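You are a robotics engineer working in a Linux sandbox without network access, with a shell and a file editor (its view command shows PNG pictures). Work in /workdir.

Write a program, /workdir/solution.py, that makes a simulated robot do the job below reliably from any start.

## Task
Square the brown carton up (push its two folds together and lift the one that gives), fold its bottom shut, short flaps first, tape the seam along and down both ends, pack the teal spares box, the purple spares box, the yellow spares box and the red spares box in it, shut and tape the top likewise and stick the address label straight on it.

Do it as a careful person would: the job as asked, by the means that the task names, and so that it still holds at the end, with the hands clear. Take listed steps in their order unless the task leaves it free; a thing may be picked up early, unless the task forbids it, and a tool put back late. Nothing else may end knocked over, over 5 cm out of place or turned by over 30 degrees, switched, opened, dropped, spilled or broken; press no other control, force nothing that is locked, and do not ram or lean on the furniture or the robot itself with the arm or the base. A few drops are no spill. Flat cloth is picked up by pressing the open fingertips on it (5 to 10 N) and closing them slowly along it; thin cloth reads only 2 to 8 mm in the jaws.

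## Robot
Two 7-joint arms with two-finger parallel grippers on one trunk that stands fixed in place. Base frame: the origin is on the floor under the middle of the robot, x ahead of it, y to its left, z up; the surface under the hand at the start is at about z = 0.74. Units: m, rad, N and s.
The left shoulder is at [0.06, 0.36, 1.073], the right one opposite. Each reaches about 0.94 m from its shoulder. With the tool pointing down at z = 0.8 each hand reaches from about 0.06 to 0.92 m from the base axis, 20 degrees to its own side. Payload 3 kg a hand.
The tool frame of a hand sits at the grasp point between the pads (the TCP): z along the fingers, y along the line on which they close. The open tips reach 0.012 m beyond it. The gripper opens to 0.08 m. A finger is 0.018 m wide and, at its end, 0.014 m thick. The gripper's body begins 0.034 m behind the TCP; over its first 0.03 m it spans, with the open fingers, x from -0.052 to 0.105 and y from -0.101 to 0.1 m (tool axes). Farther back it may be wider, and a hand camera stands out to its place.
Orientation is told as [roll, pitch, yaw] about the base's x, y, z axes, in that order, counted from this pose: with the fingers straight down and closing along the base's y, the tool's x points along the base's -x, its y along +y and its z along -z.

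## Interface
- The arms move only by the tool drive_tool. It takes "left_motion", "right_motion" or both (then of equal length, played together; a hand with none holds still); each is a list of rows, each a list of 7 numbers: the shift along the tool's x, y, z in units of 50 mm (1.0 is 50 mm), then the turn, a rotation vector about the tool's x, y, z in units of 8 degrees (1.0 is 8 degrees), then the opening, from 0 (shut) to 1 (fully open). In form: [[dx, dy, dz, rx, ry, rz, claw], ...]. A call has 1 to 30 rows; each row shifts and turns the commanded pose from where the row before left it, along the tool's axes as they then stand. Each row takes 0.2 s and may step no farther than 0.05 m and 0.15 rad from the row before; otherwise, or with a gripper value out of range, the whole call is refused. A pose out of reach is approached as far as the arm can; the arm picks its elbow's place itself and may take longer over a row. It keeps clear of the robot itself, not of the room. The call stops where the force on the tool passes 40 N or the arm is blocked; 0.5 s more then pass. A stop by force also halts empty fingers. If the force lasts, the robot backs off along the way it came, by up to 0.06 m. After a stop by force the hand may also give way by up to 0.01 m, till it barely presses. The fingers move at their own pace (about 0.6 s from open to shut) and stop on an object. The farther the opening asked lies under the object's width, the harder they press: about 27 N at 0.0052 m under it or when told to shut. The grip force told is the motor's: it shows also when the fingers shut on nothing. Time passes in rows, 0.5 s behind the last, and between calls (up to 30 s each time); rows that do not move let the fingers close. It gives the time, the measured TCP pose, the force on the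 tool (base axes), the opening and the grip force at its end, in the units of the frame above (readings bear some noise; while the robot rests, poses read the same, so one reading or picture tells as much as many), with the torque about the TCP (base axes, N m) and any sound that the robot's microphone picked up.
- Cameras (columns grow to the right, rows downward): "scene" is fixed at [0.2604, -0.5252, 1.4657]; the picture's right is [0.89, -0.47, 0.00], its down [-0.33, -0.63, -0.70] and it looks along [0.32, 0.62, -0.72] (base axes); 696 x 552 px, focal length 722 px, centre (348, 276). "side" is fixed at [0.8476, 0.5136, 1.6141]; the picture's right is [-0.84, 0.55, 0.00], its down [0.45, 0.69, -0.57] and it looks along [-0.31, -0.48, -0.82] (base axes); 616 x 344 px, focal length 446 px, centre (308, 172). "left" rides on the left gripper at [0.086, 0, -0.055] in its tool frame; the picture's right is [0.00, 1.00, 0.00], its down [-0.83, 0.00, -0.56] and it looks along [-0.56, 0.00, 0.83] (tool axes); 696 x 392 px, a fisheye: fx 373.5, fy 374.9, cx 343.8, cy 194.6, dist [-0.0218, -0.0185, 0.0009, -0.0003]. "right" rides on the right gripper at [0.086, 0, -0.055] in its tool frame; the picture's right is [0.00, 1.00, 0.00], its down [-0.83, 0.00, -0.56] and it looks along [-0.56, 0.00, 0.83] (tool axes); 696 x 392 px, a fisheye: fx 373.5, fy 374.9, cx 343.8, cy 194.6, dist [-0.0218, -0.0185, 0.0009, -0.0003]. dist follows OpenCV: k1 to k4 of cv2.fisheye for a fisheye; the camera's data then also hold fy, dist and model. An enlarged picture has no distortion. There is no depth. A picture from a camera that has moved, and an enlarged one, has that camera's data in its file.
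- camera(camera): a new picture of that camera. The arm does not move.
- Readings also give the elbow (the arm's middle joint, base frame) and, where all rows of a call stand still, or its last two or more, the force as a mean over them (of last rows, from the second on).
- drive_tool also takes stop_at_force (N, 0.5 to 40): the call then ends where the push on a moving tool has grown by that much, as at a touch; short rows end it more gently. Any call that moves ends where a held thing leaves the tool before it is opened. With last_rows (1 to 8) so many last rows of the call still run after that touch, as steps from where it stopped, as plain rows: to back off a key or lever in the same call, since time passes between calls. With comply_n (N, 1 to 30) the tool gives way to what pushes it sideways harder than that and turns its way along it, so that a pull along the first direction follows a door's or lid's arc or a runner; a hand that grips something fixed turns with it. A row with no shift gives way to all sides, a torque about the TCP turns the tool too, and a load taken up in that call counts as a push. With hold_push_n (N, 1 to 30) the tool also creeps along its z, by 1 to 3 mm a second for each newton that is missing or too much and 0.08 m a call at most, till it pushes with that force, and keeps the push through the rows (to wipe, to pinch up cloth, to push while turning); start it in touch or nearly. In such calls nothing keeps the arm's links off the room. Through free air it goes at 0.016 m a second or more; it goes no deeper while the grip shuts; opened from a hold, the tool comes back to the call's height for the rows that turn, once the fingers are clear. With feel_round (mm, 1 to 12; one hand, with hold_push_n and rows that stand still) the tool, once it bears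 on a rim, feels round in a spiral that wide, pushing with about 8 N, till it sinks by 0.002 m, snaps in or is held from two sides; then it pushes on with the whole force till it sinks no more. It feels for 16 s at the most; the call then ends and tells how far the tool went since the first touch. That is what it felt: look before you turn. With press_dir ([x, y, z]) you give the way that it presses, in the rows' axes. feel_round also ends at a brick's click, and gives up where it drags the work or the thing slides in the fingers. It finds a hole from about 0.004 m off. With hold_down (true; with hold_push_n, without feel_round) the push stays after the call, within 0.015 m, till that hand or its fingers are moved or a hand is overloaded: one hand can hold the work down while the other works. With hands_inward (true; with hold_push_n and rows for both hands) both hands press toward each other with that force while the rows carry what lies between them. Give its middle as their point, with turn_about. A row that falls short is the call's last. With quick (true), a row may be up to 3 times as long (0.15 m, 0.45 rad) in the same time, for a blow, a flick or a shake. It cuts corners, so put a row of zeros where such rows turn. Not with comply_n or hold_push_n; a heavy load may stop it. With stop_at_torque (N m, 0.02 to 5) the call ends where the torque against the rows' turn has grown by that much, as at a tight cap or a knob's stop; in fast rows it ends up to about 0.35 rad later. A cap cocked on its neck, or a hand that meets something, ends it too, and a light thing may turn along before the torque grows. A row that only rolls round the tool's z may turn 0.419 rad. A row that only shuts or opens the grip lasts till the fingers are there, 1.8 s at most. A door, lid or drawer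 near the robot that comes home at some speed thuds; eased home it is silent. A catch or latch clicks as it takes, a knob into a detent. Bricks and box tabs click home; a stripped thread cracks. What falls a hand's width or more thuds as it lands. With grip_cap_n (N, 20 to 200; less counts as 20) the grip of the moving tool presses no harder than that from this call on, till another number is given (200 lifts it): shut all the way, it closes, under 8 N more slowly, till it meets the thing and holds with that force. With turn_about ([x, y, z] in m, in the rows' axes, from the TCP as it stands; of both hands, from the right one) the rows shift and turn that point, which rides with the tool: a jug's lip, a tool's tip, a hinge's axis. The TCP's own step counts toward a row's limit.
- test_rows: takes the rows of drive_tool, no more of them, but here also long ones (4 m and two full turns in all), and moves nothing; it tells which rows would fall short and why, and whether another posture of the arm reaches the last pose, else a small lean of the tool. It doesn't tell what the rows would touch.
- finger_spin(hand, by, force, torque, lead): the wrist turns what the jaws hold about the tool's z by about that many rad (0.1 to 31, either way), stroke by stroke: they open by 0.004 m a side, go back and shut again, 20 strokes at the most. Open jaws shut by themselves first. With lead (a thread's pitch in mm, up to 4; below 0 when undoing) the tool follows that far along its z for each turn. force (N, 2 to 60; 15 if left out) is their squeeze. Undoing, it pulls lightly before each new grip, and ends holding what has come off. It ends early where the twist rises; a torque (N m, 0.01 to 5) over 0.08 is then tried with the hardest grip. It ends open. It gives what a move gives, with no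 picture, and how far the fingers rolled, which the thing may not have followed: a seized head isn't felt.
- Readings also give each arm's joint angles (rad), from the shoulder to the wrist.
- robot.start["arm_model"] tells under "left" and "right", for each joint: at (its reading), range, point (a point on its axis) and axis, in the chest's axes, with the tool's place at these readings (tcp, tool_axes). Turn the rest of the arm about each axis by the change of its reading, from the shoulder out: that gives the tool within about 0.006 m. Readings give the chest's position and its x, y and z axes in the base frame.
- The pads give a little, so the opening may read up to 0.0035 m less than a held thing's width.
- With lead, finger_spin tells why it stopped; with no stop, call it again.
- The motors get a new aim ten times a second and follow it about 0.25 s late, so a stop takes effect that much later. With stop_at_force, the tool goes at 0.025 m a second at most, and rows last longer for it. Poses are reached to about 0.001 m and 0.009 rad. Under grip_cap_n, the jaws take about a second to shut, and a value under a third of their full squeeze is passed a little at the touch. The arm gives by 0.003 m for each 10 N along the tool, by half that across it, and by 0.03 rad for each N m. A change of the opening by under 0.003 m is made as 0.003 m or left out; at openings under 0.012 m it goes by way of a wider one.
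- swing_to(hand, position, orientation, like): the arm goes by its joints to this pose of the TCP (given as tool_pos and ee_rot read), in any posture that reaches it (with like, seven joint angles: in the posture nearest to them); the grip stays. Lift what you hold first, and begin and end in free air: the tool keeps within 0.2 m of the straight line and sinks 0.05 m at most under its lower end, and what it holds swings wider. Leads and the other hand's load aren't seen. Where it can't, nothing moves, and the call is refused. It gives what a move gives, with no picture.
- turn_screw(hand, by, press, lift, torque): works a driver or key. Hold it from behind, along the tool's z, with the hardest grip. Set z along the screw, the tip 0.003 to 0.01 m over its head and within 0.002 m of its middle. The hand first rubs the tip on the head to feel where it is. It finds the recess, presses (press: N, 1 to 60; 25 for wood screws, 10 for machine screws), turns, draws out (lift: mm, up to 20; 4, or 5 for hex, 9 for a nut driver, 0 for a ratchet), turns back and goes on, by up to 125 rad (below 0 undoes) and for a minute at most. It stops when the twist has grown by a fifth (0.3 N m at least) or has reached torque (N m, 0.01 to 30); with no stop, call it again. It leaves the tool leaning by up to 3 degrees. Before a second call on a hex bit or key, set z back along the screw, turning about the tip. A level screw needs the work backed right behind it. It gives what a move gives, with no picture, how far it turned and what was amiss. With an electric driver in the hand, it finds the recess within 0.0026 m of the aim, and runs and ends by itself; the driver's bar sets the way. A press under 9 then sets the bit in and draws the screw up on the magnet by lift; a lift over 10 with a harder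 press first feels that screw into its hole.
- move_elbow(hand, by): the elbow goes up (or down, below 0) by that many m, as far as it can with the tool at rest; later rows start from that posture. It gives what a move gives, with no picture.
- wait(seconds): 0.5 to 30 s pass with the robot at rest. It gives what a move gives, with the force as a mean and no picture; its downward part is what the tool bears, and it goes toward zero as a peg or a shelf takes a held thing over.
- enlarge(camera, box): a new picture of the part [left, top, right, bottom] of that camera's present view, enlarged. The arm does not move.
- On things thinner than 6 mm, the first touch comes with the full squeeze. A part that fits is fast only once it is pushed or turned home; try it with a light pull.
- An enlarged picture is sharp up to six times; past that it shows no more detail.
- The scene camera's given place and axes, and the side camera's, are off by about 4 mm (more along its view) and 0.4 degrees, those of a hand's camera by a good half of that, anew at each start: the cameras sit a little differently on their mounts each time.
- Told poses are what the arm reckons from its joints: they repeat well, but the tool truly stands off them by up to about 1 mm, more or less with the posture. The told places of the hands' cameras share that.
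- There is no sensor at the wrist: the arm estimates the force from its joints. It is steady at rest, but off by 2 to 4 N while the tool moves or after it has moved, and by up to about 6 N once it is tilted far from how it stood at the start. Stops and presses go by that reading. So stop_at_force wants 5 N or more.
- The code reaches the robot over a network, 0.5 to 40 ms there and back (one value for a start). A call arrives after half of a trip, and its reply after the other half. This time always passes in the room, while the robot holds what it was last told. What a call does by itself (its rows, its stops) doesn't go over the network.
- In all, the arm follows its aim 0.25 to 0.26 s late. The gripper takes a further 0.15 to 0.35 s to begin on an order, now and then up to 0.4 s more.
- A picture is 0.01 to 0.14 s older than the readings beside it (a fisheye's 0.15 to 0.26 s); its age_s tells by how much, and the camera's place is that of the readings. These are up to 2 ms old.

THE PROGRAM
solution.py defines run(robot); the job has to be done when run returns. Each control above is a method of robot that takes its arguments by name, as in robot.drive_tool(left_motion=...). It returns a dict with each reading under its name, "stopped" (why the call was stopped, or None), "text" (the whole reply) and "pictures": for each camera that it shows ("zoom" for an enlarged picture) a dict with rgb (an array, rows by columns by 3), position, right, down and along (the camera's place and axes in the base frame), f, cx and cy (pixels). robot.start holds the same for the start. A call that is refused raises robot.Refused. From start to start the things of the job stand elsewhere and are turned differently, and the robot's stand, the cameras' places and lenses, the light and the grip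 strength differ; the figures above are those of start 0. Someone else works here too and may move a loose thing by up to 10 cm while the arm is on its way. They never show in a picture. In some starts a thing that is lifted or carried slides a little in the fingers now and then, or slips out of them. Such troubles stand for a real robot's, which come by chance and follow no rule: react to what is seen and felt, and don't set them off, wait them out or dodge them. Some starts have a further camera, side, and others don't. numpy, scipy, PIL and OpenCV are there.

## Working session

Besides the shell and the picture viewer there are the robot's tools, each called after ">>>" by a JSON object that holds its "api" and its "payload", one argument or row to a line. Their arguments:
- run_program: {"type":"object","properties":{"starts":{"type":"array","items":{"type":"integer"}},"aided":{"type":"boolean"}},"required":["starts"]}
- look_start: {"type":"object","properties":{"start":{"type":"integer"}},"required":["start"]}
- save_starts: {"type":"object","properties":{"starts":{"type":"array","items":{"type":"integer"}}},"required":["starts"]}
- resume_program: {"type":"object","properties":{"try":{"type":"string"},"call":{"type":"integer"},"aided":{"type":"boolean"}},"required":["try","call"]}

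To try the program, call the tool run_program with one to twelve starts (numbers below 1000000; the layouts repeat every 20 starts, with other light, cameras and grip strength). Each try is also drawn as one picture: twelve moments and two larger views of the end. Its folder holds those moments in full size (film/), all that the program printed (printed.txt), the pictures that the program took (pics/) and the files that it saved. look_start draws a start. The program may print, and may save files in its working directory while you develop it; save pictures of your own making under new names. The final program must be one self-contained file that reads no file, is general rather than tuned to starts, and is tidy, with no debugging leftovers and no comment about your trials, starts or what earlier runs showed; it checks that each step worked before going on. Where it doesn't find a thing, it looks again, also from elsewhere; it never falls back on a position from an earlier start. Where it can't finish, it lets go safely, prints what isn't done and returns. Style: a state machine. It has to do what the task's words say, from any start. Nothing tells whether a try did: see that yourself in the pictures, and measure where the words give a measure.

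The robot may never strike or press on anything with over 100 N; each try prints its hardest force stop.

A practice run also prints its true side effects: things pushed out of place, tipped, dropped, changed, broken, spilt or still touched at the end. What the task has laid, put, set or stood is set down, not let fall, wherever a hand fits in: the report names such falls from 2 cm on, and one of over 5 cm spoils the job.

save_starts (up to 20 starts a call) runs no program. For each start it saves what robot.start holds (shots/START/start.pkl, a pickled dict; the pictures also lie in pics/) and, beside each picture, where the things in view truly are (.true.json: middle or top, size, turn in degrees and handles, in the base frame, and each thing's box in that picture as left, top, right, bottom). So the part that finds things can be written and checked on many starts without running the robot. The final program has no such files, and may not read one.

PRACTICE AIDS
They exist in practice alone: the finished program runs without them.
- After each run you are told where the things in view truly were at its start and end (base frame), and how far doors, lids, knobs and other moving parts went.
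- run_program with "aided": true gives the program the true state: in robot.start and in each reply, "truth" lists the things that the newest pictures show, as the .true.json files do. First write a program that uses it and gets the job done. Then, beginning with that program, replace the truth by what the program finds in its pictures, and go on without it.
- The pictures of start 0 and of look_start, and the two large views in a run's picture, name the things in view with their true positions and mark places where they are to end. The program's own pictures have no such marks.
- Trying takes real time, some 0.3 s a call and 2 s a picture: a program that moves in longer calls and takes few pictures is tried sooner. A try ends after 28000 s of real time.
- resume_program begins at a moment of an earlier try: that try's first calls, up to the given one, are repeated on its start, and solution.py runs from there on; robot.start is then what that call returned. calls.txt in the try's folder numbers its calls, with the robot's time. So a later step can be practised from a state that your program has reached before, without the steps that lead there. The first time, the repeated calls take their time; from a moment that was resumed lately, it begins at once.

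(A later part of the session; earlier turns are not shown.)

```bash
cd /workdir; wc -l src/*.py; cat dev/harness.py; cat dev/S; cat dev/D
```

```text
    3 src/build.py
  277 src/p1_base.py
  298 src/p2_vision.py
  321 src/p3_things.py
  461 src/p4_poses.py
  745 src/p5_job.py
 2105 total
"""dev wrapper: logging, truth comparison, checkpoints"""
import sys,os,pickle,time,builtins,traceback,json
sys.path.insert(0,'/workdir/dev')
import sol
from sol import *
np.set_printoptions(precision=4,suppress=True,linewidth=220)
LOG=open('log.txt','a',buffering=1)
def log(*a): builtins.print(*a,file=LOG)
sol.print=lambda *a: (log('!!',*a),builtins.print(*a))
def r(v,n=3): return str(np.round(v,n).tolist()).replace(', ',' ')
WATCH=(); WATCHCAM=('scene',)
def watch(s,rep):
    T=s.T; f=vec(*T['brown carton']['centre']); out=f"carton{r(f)} {T['brown carton']['yaw']}/{T['brown carton'].get('tilt')}"
    g=s.fresh.get('red tape gun')
    if g:
        R=Rotation.from_euler('xyz',rep['right_ee_rot']).as_matrix(); p=vec(*rep['right_tool_pos'])
        out+=f" gun{r((vec(*g['centre'])-p)@R*1e3,0)} h{r((vec(*g['handles'][0])-p)@R*1e3,0)} w{rep['right_grip_width']} g{rep['right_gripper_force']} F{r(rep['right_force'],0)}"
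    return out
class Spy:
    def __init__(s,robot,n=0): s._r=robot; s.start=robot.start; s.Refused=robot.Refused; s.n=n; s.T={}; s.fresh={}; s.t=robot.start['time']; s.calls=open('trace.txt','a',buffering=1); s.note(robot.start)
    def note(s,rep):
        if rep.get('truth'):
            s.fresh={t['name']:t for t in rep['truth']}; s.T.update(s.fresh)
    def __getattr__(s,name):
        def f(**kw):
            if LIMIT and s.n>=LIMIT: raise Stop()
            rep=getattr(s._r,name)(**kw); s.n+=1; s.note(rep); s.t=rep.get('time',s.t)
            if name!='camera':
                fr=[x for x in traceback.extract_stack() if x.filename.endswith('sol.py') and x.name not in('move','go','both','run','travel','<lambda>')]
                hs=[h for h in HANDS if h+'_motion' in kw or kw.get('hand')==h] or HANDS
                heard=[l[7:] for l in rep['text'].split('\n') if l.startswith('heard')]
                line=f"{s.n} {s.t:.0f}s {'>'.join(f'{x.name}:{x.lineno}' for x in fr[-2:])} "+' '.join(f"{h[0].upper()}{r(rep[h+'_tool_pos'])} F{r(rep[h+'_force'],1)} T{r(rep[h+'_wrist_torque'],2)} w{rep[h+'_grip_width']} g{rep[h+'_gripper_force']} q{r(rep[h+'_joint angles'],1)} el{r(rep[h+'_elbow'],2)}" for h in hs)+f" {heard or ''} {rep['stopped'] or ''}"
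                s.calls.write(line+'\n')
                odd=[x for x in heard if set(x.replace(',',' ').split())-{'rip'}]
                if rep['stopped'] or odd or 'out of reach' in rep['text']: log('   ',s.n,f"{fr[-1].name}:{fr[-1].lineno}",name,odd or '',(rep['stopped'] or '')[:100],[l[:150] for l in rep['text'].split('\n') if 'out of reach' in l] or '')
                if WATCH and fr[-1].name in WATCH:
                    for cam in WATCHCAM: q=s._r.camera(camera=cam); s.note(q)
                    s.n+=len(WATCHCAM); log('   W',s.n,fr[-1].name,watch(s,rep))
                if rep['left_elbow'][1]>0.45: log('    elbow',s.n,rep['left_elbow'])
            return rep
        return f
def name(t): return t.colour if isinstance(t,Box) else type(t).__name__+('' if not isinstance(t,Carton) else '/'+'SL'[t.lying]+'os'[t.shut])
def versus(t,T):
    try:
        if isinstance(t,FlatCarton): c=T['brown carton']; yaw=c['yaw']+90; P=vec(*c['centre'])+rz(yaw)@vec(0,-.08,0); per=360
        elif isinstance(t,Carton):
            f=vec(*T['brown carton']['centre']); k=T.get('brown carton back wall'); fl=' '.join(''.join(w[0] for w in n.split()[2:4])+f"={v['now']:.0f}" for n,v in T.items() if 'now' in v and 'carton' in n and abs(v['now'])>.5)
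            if k is None: return f" true front {r(f)} yaw {T['brown carton']['yaw']} {fl}"
            P=(f+k['centre'])/2; return f" err{r((t.values[:2]-P[:2])*1e3,1)} z{P[2]:.3f} yaw {T['brown carton']['yaw']} {fl}"
        elif isinstance(t,Box): c=T[t.colour+' spares box']; yaw=c['yaw']+90; P=vec(*c['centre']); per=90 if t.colour=='yellow' else 180
        elif isinstance(t,Label): c=T['address label']; yaw=c['yaw']+90; P=vec(*c['centre']); per=360
        elif isinstance(t,Gun): c=T['red tape gun']; yaw=c['yaw']; P=vec(*c['centre']); per=360
        else: return ''
        return f" err{r([*((t.values[:2]-P[:2])*1e3),wrap(t.values[2]-yaw,per)],1)}"
    except KeyError: return ''
def desc(t,T): return f"{name(t)}{r(t.values[:2])} {r(t.values[2:],0 if len(t.values)>3 else 1)} s{t.support:.2f}{versus(t,T)}"
_ai=sol.area_inside
def _area(v,c,b):
    a=_ai(v,c,b); log('      area',b.colour,round(a*1e6)); return a
sol.area_inside=_area
_fit=sol.fit
def _f(things,*a,**k):
    _fit(things,*a,**k)
    if sys._getframe(1).f_code.co_name=='finish': log('      LABEL',desc(things[0],{}))
sol.fit=_f
_tw=sol.twist
def _twist(h,g):
    t=_tw(h,g)
    if sys._getframe(1).f_code.co_name=='travel' and abs(t-easy_yaw(h,g[0]))>150: log('      TWIST',h,round(t),round(t-easy_yaw(h,g[0])),[f'{x.name}:{x.lineno}' for x in traceback.extract_stack()[-5:-2]])
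    return t
sol.twist=_twist
class Stop(BaseException): pass
STATES=[n for n,f in vars(Job).items() if callable(f)]; STATES=STATES[STATES.index('survey'):]
class DevJob(Job):
    until=None
    def shoot(s,*hands):
        v=Job.shoot(s,*hands[:1]); s.T=dict(s.robot.fresh)
        for h in hands[1:]: v+=Job.shoot(s,h); s.T.update(s.robot.fresh)
        for i,(h,x) in enumerate(zip(hands,v)): pickle.dump((x.picture,s.eyes[h].values.copy(),s.eyes[h].grey,s.arms.pose(h),s.arms.width(h),s.T),open(f'view{s.robot.n-len(hands)+i+1:03d}.pkl','wb')) if SAVE else 0
        return v
    def find(s,t,views):
        ok=Job.find(s,t,views); v=versus(t,s.T)
        if not ok and sys._getframe(1).f_code.co_name!='look_at_carton' or ok and (isinstance(t,Carton) or t.support<0.75): log('    ',s.robot.n,'find' if ok else 'MISS',desc(t,s.T if ok else {}))
        return ok
    def still_there(s,t,views):
        ok=Job.still_there(s,t,views); log('    ',s.robot.n,'near' if ok else 'MOVED',desc(t,s.T)); return ok
    def check_hold(s,*views):
        Job.check_hold(s,*views); h=s.held; e=''
        t=s.T.get('red tape gun' if isinstance(h.thing,Gun) else h.thing.colour+' spares box')
        if t:
            c=h.thing.frame(z=h.thing.size[2]/2) if isinstance(h.thing,Box) else h.thing.frame(0,0,.029)
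            e=f"true{r(((vec(*t['centre'])-h.pose[0])@h.pose[1]-(c-h.grasp.p)@h.grasp.R)*1e3,0)} tilt{t.get('tilt')}"
        log('    ',s.robot.n,'SLID' if abs(h.values[3])>5 or abs(h.values[:3]).max()>.006 or h.support<.6 else 'held',name(h.thing),r(h.values*[1e3,1e3,1e3,1,1],1),f's{h.support:.2f}',e)
    def choose_place(s):
        p=Job.choose_place(s); log('     place',r(p.origin[:2]),*[r(e.values*[1e3,1e3,1e3,1,1,1],1) for e in s.eyes.values()],desc(s.leaflet,{})); return p
def wrapstate(n):
    def f(s,*a,**k):
        if not a and not k and sys._getframe(1).f_code.co_name=='run':
            log(f'[{s.robot.n}|{s.robot.t:.0f}s] {n}')
            d={k:v for k,v in vars(s).items() if k not in('robot','arms','survey','state')}; pickle.dump((n,d,s.arms.aim,s.arms.grip),open(f'ck{s.robot.n:03d}.pkl','wb'))
            if n==s.until or n=='right_gun' and max(s.visits.values())>6: raise Stop()
        return getattr(Job,n)(s,*a,**k)
    f.__name__=n; return f
for n in STATES: setattr(DevJob,n,wrapstate(n))
SAVE=True
def main(robot,ck=None,until=None,state=None,watch=(),cams=('scene',),limit=None):
    global WATCH,WATCHCAM,LIMIT; WATCH=watch; WATCHCAM=cams; LIMIT=limit
    if isinstance(ck,(int,tuple)):
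        import glob,re
        c=[]
        for run in (ck if isinstance(ck,tuple) else (ck,)):
          for f in glob.glob(f'/workdir/runs/{run:03d}_*/log.txt'):
            for m in re.finditer(r'^\[(\d+)\|(\d+)s\]',open(f).read(),re.M):
                if abs(int(m[2])-robot.start['time'])<40:
                    p=f'{os.path.dirname(f)}/ck{int(m[1]):03d}.pkl'; a=pickle.load(open(p,'rb'))[2]
                    c.append((abs(int(m[2])-robot.start['time'])*.001+sum(np.linalg.norm(a[h][0]-robot.start[h+'_tool_pos']) for h in HANDS),p))
        ck=min(c)[1]; log('from',ck,sorted(c)[:2])
    n=int(ck[-7:-4]) if ck else 0
    job=DevJob(Spy(robot,n)); job.until=until
    if ck:
        st,d,job.arms.aim,job.arms.grip=pickle.load(open(ck,'rb')); vars(job).update(d); job.state=getattr(job,state or st)
        job.gun.__dict__.setdefault('failed_grasps',[])
        if job.gun_place is None: job.gun_place=Gun(*job.gun.values)
    try: job.run()
    except Stop: pass
    except Exception: log(traceback.format_exc()); raise
    log('END done',job.done,{k:v for k,v in job.visits.items() if v>2},f'{job.robot.t:.0f}s')

def gun_truth(s):
    s.robot.camera(camera='right'); g=s.robot.T.get('red tape gun'); return {k:g[k] for k in('centre','yaw','tilt','handles')}
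_ffg=Job.find_fallen_gun
def ffg(s):
    s.robot.T.pop('red tape gun',None); GD.clear()
    try: g=_ffg(s)
    finally: t=s.robot.T.get('red tape gun'); log('      TRUE',t and [t[k] for k in('centre','yaw','tilt','handles')])
    log('      FALLEN',r(g.point(vec(0,0,.029))),r(g.values[2:],0),r(g.point(vec(-.093,-.017,.029))),f's{g.support:.2f}',GL); return g
DevJob.find_fallen_gun=ffg
DROPS=[]
def drops(s):
    log(f'[{s.robot.n}|{s.robot.t:.0f}s] drops')
    if not DROPS: raise Stop()
    s.look_at_flaps((88,50)); s.arms.rest(*HANDS)
    u=DROPS.pop(0); s.visits.clear(); top=s.carton.top.moved(z=SKIN); arms=s.arms
    gun=s.gun; way=lifting(gun,None); old=sol.lifting
    if u<1: sol.lifting=lambda t,g:[tipped(t,v) for v in np.linspace(0,u,8)]
    try: s.take_gun()
    finally: sol.lifting=old
    if u>1:
        P=[way[-1],gun_at(top,.06,.04,10,y=-.18),gun_at(top,.15,.03,0,y=-.05),gun_at(top,-.16,-.042,36,y=-.135),way[-1]]
        k=int(u)-1; a,b=P[k],P[k+1]; f=u-int(u)
        if k>=1: arms.go('right',a if k==1 else [P[1],a])
        arms.go('right',Goal(a.p+f*(b.p-a.p),a.R@(Rotation.from_matrix(a.R.T@b.R)**f).as_matrix()),hold=2)
    log('   DROP',u,r(arms.aim['right'][0])); p,R=arms.aim['right']
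    arms.go('right',Goal(grip=.4)); s.held=None; s.gun.dropped=True
    arms.go('right',Goal(p-.04*R[:,2]),step=.05); arms.wait(2)
    return s.drops
DevJob.drops=drops
GL=[]; GD={}
_lk=FallenGun.likeness
def lk(g,v):
    x=_lk(g,v); GD[id(g)]=(round(float(x),2),*[int(a) for a in g.values[2:]]); GL[:]=sorted(GD.values())[-1:-4:-1]; return x
FallenGun.likeness=lk
_rd=Job.reach_down
def rd(s,h,g):
    if sys._getframe(1).f_code.co_name=='right_gun': log('      PLAN grip',g.grip,r(g.p),'z',r(g.R[:,2],1),'x',r(g.R[:,0],1))
    return _rd(s,h,g)
DevJob.reach_down=rd
#!/bin/bash
# S [args of harness.main]: build and install the dev stub
cd /workdir; python3 src/build.py; python3 -m pyflakes dev/sol.py 2>/dev/null
cat > solution.py <<EOT
import sys; sys.path.insert(0,'/workdir/dev')
import harness
def run(robot): harness.main(robot,$1)
EOT
python3 -c "import sys; sys.path.insert(0,'dev'); import sol"
#!/bin/bash
# D "drops list" : stub for the drop experiment
cd /workdir; dev/S "ck=96,state='drops'"; sed -i "s/^def run(robot): harness/harness.DROPS+=[$1]\n&/" solution.py
```

```bash
cd /workdir; cat src/p5_job.py | sed -n 1,520p
```

```text
# ------------------------------------------------------------------- the job

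FOUND = 0.55                            # the share of an outline that has to be seen
SURE = 0.75                             # the share that spares a search
LONG_ANGLES = (-14, 5, 25, 50, 88)      # at which a long flap is looked for
USUAL_PLACE = Frame(0.535, -0.09, 27)   # where both arms reach all round the carton
TAPE_LEG = 0.042                        # how far the tape goes down each end
PILE_LIMIT = 0.09                       # higher boxes would keep the flaps from shutting
LABEL_OFFSET = 0.039                    # the label's middle lies this far beside the seam
STEPS = ['square the carton up', 'fold its bottom shut', 'tape its bottom', 'pack the boxes',
         'fold its top shut', 'tape its top', 'stick the label on']
MOST_VISITS = {'clear': 18, 'pack': 7, 'tape': 8, 'right_gun': 12}   # without progress; 5 for the other states


class Job:
    """The state machine: each state is a method that returns the next one."""

    def __init__(self, robot):
        self.robot = robot
        self.arms = Arms(robot)
        self.eyes = {hand: Eye() for hand in HANDS}
        self.carton, self.label = FlatCarton(), Label()
        self.leaflet, self.wall, self.gun = Leaflet(), Wall(), Gun()
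        self.boxes = [Box(colour, size) for colour, size in BOX_SIZES.items()]
        self.place = USUAL_PLACE
        self.gun_place = None           # where the gun is put down
        self.parked = 0.0               # how far that is to the right of where it belongs
        self.piles = {-1: 0.0, 1: 0.0}  # the heights of the boxes in each half of the carton
        self.held = None
        self.taped = False              # tape has been laid, but not yet looked at
        self.done = 0                   # how many of the STEPS
        self.visits = Counter()
        self.state = self.survey

    def run(self):
        while self.state:
            state = self.right_gun if self.gun.dropped else self.state
            name = state.__name__
            visit = name, self.done // 3, len(self.boxes)
            self.visits[visit] += 1
            if self.visits[visit] > MOST_VISITS.get(name, 5):
                break
            try:
                self.state = state()
                self.arms.rest(*HANDS)
            except (Trouble, self.robot.Refused) as trouble:
                print(f'{name}: {trouble}')
                if not self.let_go():
                    break
        undone = ['put the tape gun back'] * bool(self.gun.dropped or self.parked) + STEPS[self.done:]
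        if undone:
            print('Not done:', ', '.join(undone))

    def let_go(self):
        """Put down what is held and take both hands away; False if that fails."""
        arms = self.arms
        for attempt in range(4):
            try:
                arms.wait(1.5)
                arms.settle(*HANDS)
                if self.held and arms.width(self.held.hand) < 0.005:
                    self.held.thing.dropped, self.held, arms.way_back = True, None, {}
                if attempt % 2 == 0:
                    if arms.way_back:
                        arms.move(**arms.way_back, step=0.01, hold=3)
                    arms.move(**{hand: backed(Goal(*arms.aim[hand]), 0.025) for hand in HANDS
                                 if not (self.held and self.held.hand == hand)}, step=0.01)
                if self.held:
                    self.put_down(self.gun_place if self.held.thing is self.gun else self.held.thing)
                arms.rest(*HANDS)
                return True
            except (Trouble, self.robot.Refused) as trouble:
                print(f'letting go: {trouble}')
        return False

    # ---- looking

    def shoot(self, *hands):
        return [View(self.robot.camera(camera=hand)['pictures'][hand], self.eyes[hand],
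                     self.arms.pose(hand), self.arms.width(hand)) for hand in hands]

    def look(self, **goals):
        self.arms.travel(**{hand: unstretched(hand, goal) for hand, goal in goals.items()}, hold=1)
        return self.shoot(*goals)

    def overview(self, yaw=0):
        views = []
        for ahead, tilt in ((-0.06, 2), (0.13, 20)):
            views += self.look(**{
                hand: viewpoint(Frame(0.55, s * 0.26, yaw)(ahead), 0.53 / cos(tilt), yaw, tilt)
                for hand, s in SIDE.items()})
        return views

    def find(self, thing, views):
        """Fit a thing where it was, else search near there, then everywhere; True if found."""
        if isinstance(thing, Box) and thing.dropped:
            found = [box for box in thing.stances() if self.find(box, views)]
            if found:
                vars(thing).update(vars(max(found, key=lambda box: box.support)))
            return bool(found)
        before = thing.values.copy()
        for radius in (0, 0.13, 3):
            allowed = around(before, radius)
            if isinstance(thing, Box):
                allowed &= ~around(self.gun.frame(*ROLL), 0.07) & ~around(self.gun.frame(-0.09), 0.08)
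            if allowed.any():
                thing.search(views, allowed)
            fit([thing], views)
            if thing.support > (FOUND if radius and not thing.dropped else SURE):
                return True
        thing.values[:] = thing.prior[:] = before
        return False

    def still_there(self, thing, views):
        """Refine a thing's place from close by; True if it has not been moved."""
        before = thing.values.copy()
        fit([thing], views, reaches=(12, 6, 6))
        shift = thing.values - before
        return thing.support > FOUND and np.hypot(*shift[:2]) < 0.008 and abs(shift[2]) < 6

    def locate(self, *things):
        """Find things on the table, looking from other sides for those that are missed."""
        for yaw in (0, 70, -70):
            views = self.overview(yaw)
            things = [thing for thing in things if not self.find(thing, views)]
            if not things:
                return
        raise Trouble('not found: ' + ', '.join(type(thing).__name__ for thing in things))

    def look_at_carton(self, *guesses):
        """See which of the guesses the carton is, where it is, and how its flaps stand."""
        views, frame = [], self.carton.frame
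        for swing in (35, -25):
            views += self.look(**{
                hand: viewpoint(frame(z=guesses[0].middle), 0.45, frame.yaw - s * 90 - swing, 32)
                for hand, s in SIDE.items()})
            found = [guess for guess in guesses if self.find(guess, views)]
            if found:
                self.carton = carton = max(found, key=lambda guess: guess.support)
                if isinstance(carton, Carton) and not carton.lying:
                    for k, angles in ((6, LONG_ANGLES), (7, LONG_ANGLES), (4, (0, 88)), (5, (0, 88))):
                        try_values(carton, views, k, angles, margin=200)
                    fit([carton], views)
                return carton
        raise Trouble('the carton is not as it should be')

    def look_at_flaps(self, *angles):
        """Look at the standing carton, whose flaps should have one of these (short, long) angles."""
        frame, shut = self.carton.frame, self.carton.shut
        return self.look_at_carton(*(Carton(frame, False, shut, *pair) for pair in angles))

    def come_to_carton(self, left, right):
        """Travel to goals near the carton, and see that it is still there."""
        self.arms.travel(left, right, hold=1)
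        if not self.still_there(copy.deepcopy(self.carton), self.shoot(*HANDS)):
            raise Trouble('the carton has moved')

    # ---- picking and placing

    def reach_down(self, hand, grasp):
        arms = self.arms
        arms.settle(hand)
        arms.go(hand, backed(grasp, 0.07))
        if arms.go(hand, grasp, step=0.01, hold=1, touch=12):
            raise Trouble('the fingers met something on the way down')

    def pick_up(self, hand, thing, grasp, width):
        """Shut the fingers on a thing of that width and lift it."""
        arms = self.arms
        arms.go(hand, grasp._replace(grip=0.0), hold=4)
        if not width - 0.005 < arms.width(hand) < width + 0.003:
            arms.go(hand, [grasp, grasp], hold=3)
            raise Trouble(f'the {hand} hand did not get hold of the thing')
        self.held = Held(thing, hand, grasp, width)
        self.check_hold()
        arms.go(hand, lifting(thing, grasp), step=0.015, turn=5.0)

    def check_hold(self, *views):
        """See that the held thing is still there, and how it has slid in the fingers."""
        held = self.held
        if self.arms.width(held.hand) < 0.005:
            raise Trouble(f'the {held.hand} hand has lost what it held')
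        views = [*views, *self.shoot(held.hand)]
        before, held.pose = held.values.copy(), self.arms.pose(held.hand)
        held.spread[0] = 0.0001 if held.thing is self.gun and len(views) == 1 else 0.005
        for turn in (0, 20, -20, 40, -40):
            held.values[:] = held.prior[:] = before + (0, 0, 0, turn, 0)
            fit([held], views, reaches=(24, 12, 6, 3))
            if held.support > FOUND:
                return
        held.values[:] = before

    def put_down(self, place):
        """Set the held thing down so that it lies like place, a thing of its kind."""
        arms, held = self.arms, self.held
        grasp = carried(held.grasp, held.thing, place)
        way = lifting(place, grasp)[::-1]
        here = arms.aim[held.hand][0]
        if held.thing is self.gun:
            if self.carton.frame.to_local(here)[1] > -0.12:
                arms.go('right', [Goal(at_height(here, GUN_HEIGHT)),
                                  way[0]._replace(p=at_height(way[0].p, GUN_HEIGHT))])
            arms.go('right', held.corrected(way[0]), hold=1)
        else:
            arms.travel(left=way[0]._replace(p=way[0].p + 0.03 * UP), hold=1)
        self.check_hold()
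        arms.go(held.hand, [held.corrected(goal) for goal in way[:-1]], step=0.015, turn=5.0)
        arms.go(held.hand, held.corrected(grasp), step=0.005, hold=2, touch=12)
        arms.go(held.hand, Goal(grip=grasp.grip), hold=3)
        self.held = None
        held.thing.values[:] = held.thing.prior[:] = place.values
        held.thing.dropped = False
        arms.go(held.hand, backed(Goal(*arms.aim[held.hand]), 0.08), step=0.02)

    def take_box(self, box, packing, obstacles):
        """Take a box with the left hand, after a last look at it."""
        grasp = best_grasp(box, packing, obstacles)
        if grasp is None:
            raise Trouble(f'no room for the hand at the {box.colour} box')
        before = copy.deepcopy(box)
        box.failed_grasps.append(grasp)
        if not self.still_there(box, self.look(left=backed(grasp, 0.13)._replace(grip=1.0))):
            raise Trouble(f'the {box.colour} box has moved')
        grasp = carried(grasp, before, box)
        self.reach_down('left', grasp)
        self.pick_up('left', box, grasp, box.size[abs(box.frame.R.T @ grasp.R[:, 1]).argmax()])
        box.failed_grasps = []

    def take_gun(self):
        """Take the gun with a finger against its roll, which keeps it from prying the jaws open."""
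        arms, gun = self.arms, self.gun
        views = self.look(right=viewpoint(gun.frame(-0.02), 0.3, gun.frame.yaw + 90, 8))
        if not self.still_there(gun, views):
            self.locate(gun)
            raise Trouble('the tape gun has moved')
        if not self.still_there(gun, views + self.look(right=on_handle(gun, -0.012, 0.2, 1.0))):
            raise Trouble('the tape gun has moved')
        if astray(gun.frame, self.gun_place.frame):
            self.gun_place = Gun(*gun.values)
        self.reach_down('right', on_handle(gun, -0.012))
        arms.go('right', Goal(grip=0.34), hold=3)
        arms.go('right', on_handle(gun, 0.005, grip=0.34), step=0.004, hold=1)
        gun.values[:2] = gun.frame(0.005)[:2]
        self.pick_up('right', gun, on_handle(gun), 0.023)

    def shift_gun(self, distance):
        """Set the gun down that much further to the right."""
        self.take_gun()
        self.gun_place.values[1] -= distance
        self.parked += distance
        self.put_down(self.gun_place)

    # ---- making room

    def fixed(self):
        return [self.label, self.leaflet, self.wall]

    def others(self, box):
        return [*self.fixed(), self.gun, *(other for other in self.boxes if other is not box)]

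    def stages(self, place):
        """The carton at a working place: on its open top, on its side and upright."""
        return (Carton(place, lying=False, shut=False),
                Carton(Frame(*place.origin[:2], 8), lying=True, shut=True),
                Carton(place, lying=False, shut=True, long=-15))

    def work_sweep(self, place):
        """Points of the room that the work at a place needs once the carton stands."""
        inverted, lying, upright = self.stages(place)
        taping = gun_at(upright.top, HALF_LENGTH + 0.03, -TAPE_LEG, -8)
        return np.concatenate([LAY_DOWN.sweep(inverted, lying), SET_UPRIGHT.sweep(lying, upright),
                               gun_points(taping), hand_points([beside_seam(upright.top, 0)])])

    def choose_place(self):
        """The working place nearest to the usual one that keeps clear of the fixed things."""
        def merit(shift):
            place = Frame(*(USUAL_PLACE.origin[:2] + shift), USUAL_PLACE.yaw)
            room = min(clearance(self.work_sweep(place), self.fixed()),
                       clearance(hand_points(label_pinch(self.label)), self.stages(place)[2:]))
            return min(room, 0.015) - 0.05 * np.hypot(*shift), *place.origin[:2]
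        _, x, y = max(map(merit, product((0, -0.025, -0.05), np.arange(-0.08, 0.03, 0.02))))
        return Frame(x, y, USUAL_PLACE.yaw)

    def opening_sweep(self, flat):
        """Points of the room that squaring the carton and standing it up need."""
        standing = STAND_UP.sweep(Carton(flat, lying=True, shut=False), self.stages(self.place)[0])
        return np.concatenate([squaring_sweep(flat), standing,
                               body_points(FlatCarton(*flat.origin[:2], flat.yaw))])

    def make_room(self, points):
        """Move the gun or one box out of the way; False if that would not help."""
        if clearance(points, [self.gun]) < ROOM / 2:
            for distance in np.arange(0.02, 0.15, 0.01):
                if clearance(points, [Gun(*(self.gun.values - vec(0, distance, 0)))]) > 2 * ROOM:
                    break
            self.shift_gun(distance)
            return True
        room = Room(points, self.carton, self.stages(self.place)[2], [*self.fixed(), self.gun])
        move = room.next_move(self.boxes)
        if move and move.drag:
            self.drag(left=move.drag)
        elif move:
            self.take_box(move.box, False, [self.carton, *self.others(move.box)])
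            self.put_down(move.moved)
        return move is not None

    def drag(self, **ways):
        """Press the fingertips on a thing and draw it along; each hand has a list of goals."""
        def short_of(k, distance):
            return {hand: backed(way[k], distance) for hand, way in ways.items()}
        self.arms.travel(**short_of(0, 0.05))
        self.arms.move(**short_of(0, 0.008), step=0.01, hold=1)
        self.arms.move(**ways, step=0.004, turn=1.0, hold=1)
        self.arms.move(**short_of(-1, 0.05), step=0.02)

    # ---- states

    def survey(self):
        """Find all things, and learn from several views how the cameras sit."""
        things = [self.carton, self.label, self.leaflet, self.gun, *self.boxes]
        views = self.overview()
        self.wall.measure(views[::2])
        for thing in things:
            self.find(thing, views)
        for yaw in (-75, 85):
            views += self.look(left=viewpoint(vec(0.58, 0.22, TABLE), 0.38, yaw, 10),
                               right=viewpoint(vec(0.58, -0.3, TABLE), 0.38, yaw, 10))
        missed = [thing for thing in things if not self.find(thing, views)]
        seen = [thing for thing in things if thing not in missed + [self.leaflet]]
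        fit(seen, views, self.eyes.values(), (10, 6, 4, 3))
        fit([self.leaflet], views)
        if missed:
            self.locate(*missed)
        self.gun_place = Gun(*self.gun.values)
        self.place = self.choose_place()
        return self.clear

    def find_fallen_gun(self):
        """Search the table for the gun in each of the ways that it may lie."""
        views = self.overview()[1::2] + self.look(right=viewpoint(GUN_STATION(y=0.05), 0.45, -70, 10))
        self.find(self.carton, views)
        guesses = [FallenGun(*stance) for stance in FallenGun.stances]
        for guess in guesses:
            guess.search(views, around(GUN_STATION(), 0.45))
        for yaw in (70, 0):
            fit(guesses, views, reaches=(12, 6))
            gun = max(guesses, key=lambda guess: guess.likeness(views))
            views += self.look(right=viewpoint(gun.point(HANDLE), 0.35, yaw, 12))
        fit(guesses, views, reaches=(12, 6, 3))
        gun = max(guesses, key=lambda guess: guess.likeness(views))
        if gun.likeness(views) < 0.25:
            raise Trouble('the tape gun is not to be seen')
        return gun

    def right_gun(self):
        """Put the fallen gun back as it lay."""
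        arms, place, tried = self.arms, self.gun_place, self.gun.failed_grasps
        gun = self.find_fallen_gun()
        if gun.side[2] > cos(8) and not astray(gun.frame, place.frame, 0.025, 8):
            self.gun = Gun(*gun.values[:3])
            return self.state

        def merit(goals):
            near = [backed(goals[0], 0.1), backed(goals[0], 0.05), *goals[:2]]
            room = clearance(arm_points(near, 'right'), [self.carton, *self.fixed()])
            return (min(room, 0.015) - 0.004 * np.hypot(*goals[0].R[:2, 2]) - 0.015 * (not goals[0].grip)
                    - max(strain('right', goal) for goal in near + goals)
                    - 0.02 * sum(apart(goals[0], goal) < 0.015 for goal in tried))
        way, choices = ((toppling, [(0, 0), (30, 180)]) if gun.on_edge else
                        (righting, [(0, 0), (0, 180), (25, 0), (25, 180), (-25, 0)]))
        first, *rest = max([way(gun, place, *choice) for choice in choices]
                           + [freeing(gun, yaw) for yaw in (-15, 27, 70)], key=merit)
        tried.append(first)
        arms.travel(right=backed(first, 0.1))
        self.reach_down('right', first)
        arms.go('right', Goal(grip=0.0), hold=4)
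        if arms.width('right') > 0.012 or not first.grip:
            arms.go('right', rest, step=0.01, turn=5.0, hold=2)
        arms.go('right', Goal(grip=first.grip), hold=3)
        arms.go('right', backed(Goal(*arms.aim['right']), 0.06), step=0.01)
        return self.state

    def clear(self):
        """Make room round the flat carton and at the working place, and draw it straight."""
        self.locate(self.carton, self.gun, *self.boxes)
        flat = self.carton.frame
        for obstacles in (self.fixed(), self.fixed() + self.boxes):
            target = flat
            if not -8 < flat.yaw < 16 or clearance(self.opening_sweep(flat), obstacles) < ROOM / 2:
                target = next((place for place in flat_places(flat)
                               if clearance(self.opening_sweep(place), obstacles) > 2 * ROOM), flat)
            midway = between(flat, target, 0.5)
            points = np.concatenate([body_points(FlatCarton(*midway.origin[:2], midway.yaw)),
                                     self.opening_sweep(target), self.work_sweep(self.place)])
            if self.make_room(points):
                return self.clear
            if clearance(points, self.boxes) > 0:
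                break
        if target is flat:
            return self.square
        self.drag(**{hand: [on_flat(s, flat), on_flat(s, target)] for hand, s in SIDE.items()})
        return self.clear

    def square(self):
        """Push the two folds together, lift the one that gives, and bend it past square."""
        arms = self.arms
        arms.travel(*squaring_approach(self.carton.frame)[0], hold=1)
        for lower in (False, True):
            if not self.still_there(self.carton, self.shoot(*HANDS)):
                return self.clear
            if not lower:
                flat = self.carton.frame
                arms.settle(*HANDS)
                arms.both(squaring_approach(flat)[1:2], hold=1)
        if arms.both(squaring_approach(flat)[2:], step=0.01, hold=1, touch=12):
            return self.clear
        arms.both(squaring_arc(flat, [2]), step=0.003, hold=1)
        arms.both(squaring_arc(flat, np.linspace(2, 20, 13)[1:]), hold=2)
        arms.both(squaring_arc(flat, np.linspace(20, OVERBEND, 27)[1:]), hold=2)
        arms.wait(25)
        arms.wait(25)
        arms.both(squaring_lay_down(flat), hold=2)
        arms.both(squaring_release(flat)[:1], step=0.004, hold=2)
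        arms.both(squaring_release(flat)[1:], step=0.02)
        return self.stand_up

    def clasp(self, beside):
        """Press both hands on the carton's long walls; beside(gap) gives their goals."""
        arms = self.arms
        if arms.both([beside(0.025)], step=0.02, hold=1, touch=12):
            raise Trouble('the hands met something beside the carton')
        arms.both([beside(0.003)], step=0.01, hold=2)
        free = arms.force('left') - arms.force('right')
        arms.both([beside(-0.005)], step=0.002, hold=2)
        if abs((arms.force('left') - arms.force('right') - free) @ self.carton.frame.R[:, 1]) < 4:
            raise Trouble('the carton is not between the hands')

    def shift_carton(self, place):
        """Lift the standing carton a little between both hands and set it down at place."""
        arms, start = self.arms, self.carton.top
        end = Frame(*place.origin[:2], place.yaw, start.origin[2])
        arms.rest(*HANDS)
        arms.both([pair(on_side, start, 0.025, above) for above in (0.16, 0.06)])
        self.clasp(lambda gap: pair(on_side, start, gap))
        arms.both([pair(on_side, between(start, end, u), -0.005, 0.008) for u in np.linspace(0, 1, 7)],
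                  step=0.008, turn=3.0, hold=1)
        arms.both([pair(on_side, end, -0.005)], step=0.003, hold=2)
        arms.both([pair(on_side, end, 0.025), pair(on_side, end, 0.025, 0.08)], step=0.012)
        self.carton.values[:3] = *place.origin[:2], place.yaw

    def turn_over(self, turn, end):
        """Take the carton between both hands and set it down a quarter turn on."""
        arms, start = self.arms, self.carton
        arms.rest(*HANDS)
        arms.both([pair(over_side, start)])
        arms.both([turn.at(start, 0, 0.025, 0.08, max(turn.swing, -20)), turn.at(start, 0, 0.025, 0.06)])
        self.clasp(lambda gap: turn.at(start, 0, gap))
        arms.both(turn.carry(start, end, -0.005), step=0.015, hold=1)
        arms.both([turn.at(end, 90, -0.005)], step=0.003, hold=2)
        arms.both([turn.at(end, 90, 0.025), turn.at(end, 90, 0.03, 0.06)], step=0.012)
        self.carton = end
        arms.both([pair(over_side, end)])

    def stand_up(self):
        """Stand the squared carton on its open top."""
        frame = self.carton.frame
        carton = self.look_at_carton(Carton(frame, lying=True, shut=False),
                                     Carton(frame, lying=False, shut=False),
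                                     FlatCarton(*frame.origin[:2], frame.yaw))
        if isinstance(carton, FlatCarton):
            return self.clear
        self.done = 1
        if not carton.lying:
            return self.spread
        self.turn_over(STAND_UP, self.stages(self.place)[0])
        return self.stand_up

    def spread(self):
        """Bend the long flaps outward, out of the way of the short ones."""
        carton = self.look_at_flaps((0, 0), (88, 20))
        arms, top = self.arms, carton.top
        first = np.clip(carton.flaps[2:].max(), 0, 35)
        self.come_to_carton(*pair(in_long_flap, top, first, 0.01, 0.05))
        angles = np.linspace(-10, -38 if carton.shut else -30, 3)
        arms.both([pair(in_long_flap, top, first, 0.012)]
                  + [pair(in_long_flap, top, angle) for angle in angles], step=0.01, hold=3)
        arms.both([pair(in_long_flap, top, -5, 0.004, above) for above in (0, 0.05)], step=0.02)
        return self.pack if carton.shut else self.fold_short

    def fold_short(self):
        """Fold the short flaps in, well past level, so that they stay down."""
        carton = self.look_at_flaps((0, -12), (88, -12))
        if carton.flaps[2:].max() > -3:
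            return self.spread
        arms, top = self.arms, carton.top
        self.come_to_carton(*pair(on_short_flap, top, 0, 0.012, 0.05))
        arms.both([pair(on_short_flap, top, 0, 0.012)], step=0.02)
        arms.both([pair(on_short_flap, top, a) for a in np.linspace(0, 159, 18)[1:]],
                  step=0.012, hold=2)
        arms.wait(25)
        arms.both([pair(on_short_flap, top, a) for a in np.linspace(159, 70, 10)[1:]], step=0.012)
        arms.both([pair(on_short_flap, top, 70, 0, 0.08)])
        return self.fold_long

    def fold_long(self):
        """Fold the long flaps down over the short ones."""
        carton = self.look_at_flaps((88, -12), (88, 50))
        if carton.flaps[2:].min() > 35:
            return self.tape
        if carton.flaps[:2].min() < 60 or carton.flaps[2:].max() > -3:
            return self.fold_short
        arms, top = self.arms, carton.top
        self.come_to_carton(*pair(on_long_flap, top, -20, 0.014, 0.05))
        arms.both([pair(on_long_flap, top, -20, 0.012)]
                  + [pair(on_long_flap, top, a) for a in np.linspace(-20, 91, 16)],
                  step=0.012, hold=2)
        arms.wait(20)
        arms.both([pair(on_long_flap, top, 91, 0, 0.08)], step=0.01)
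        return self.tape
```

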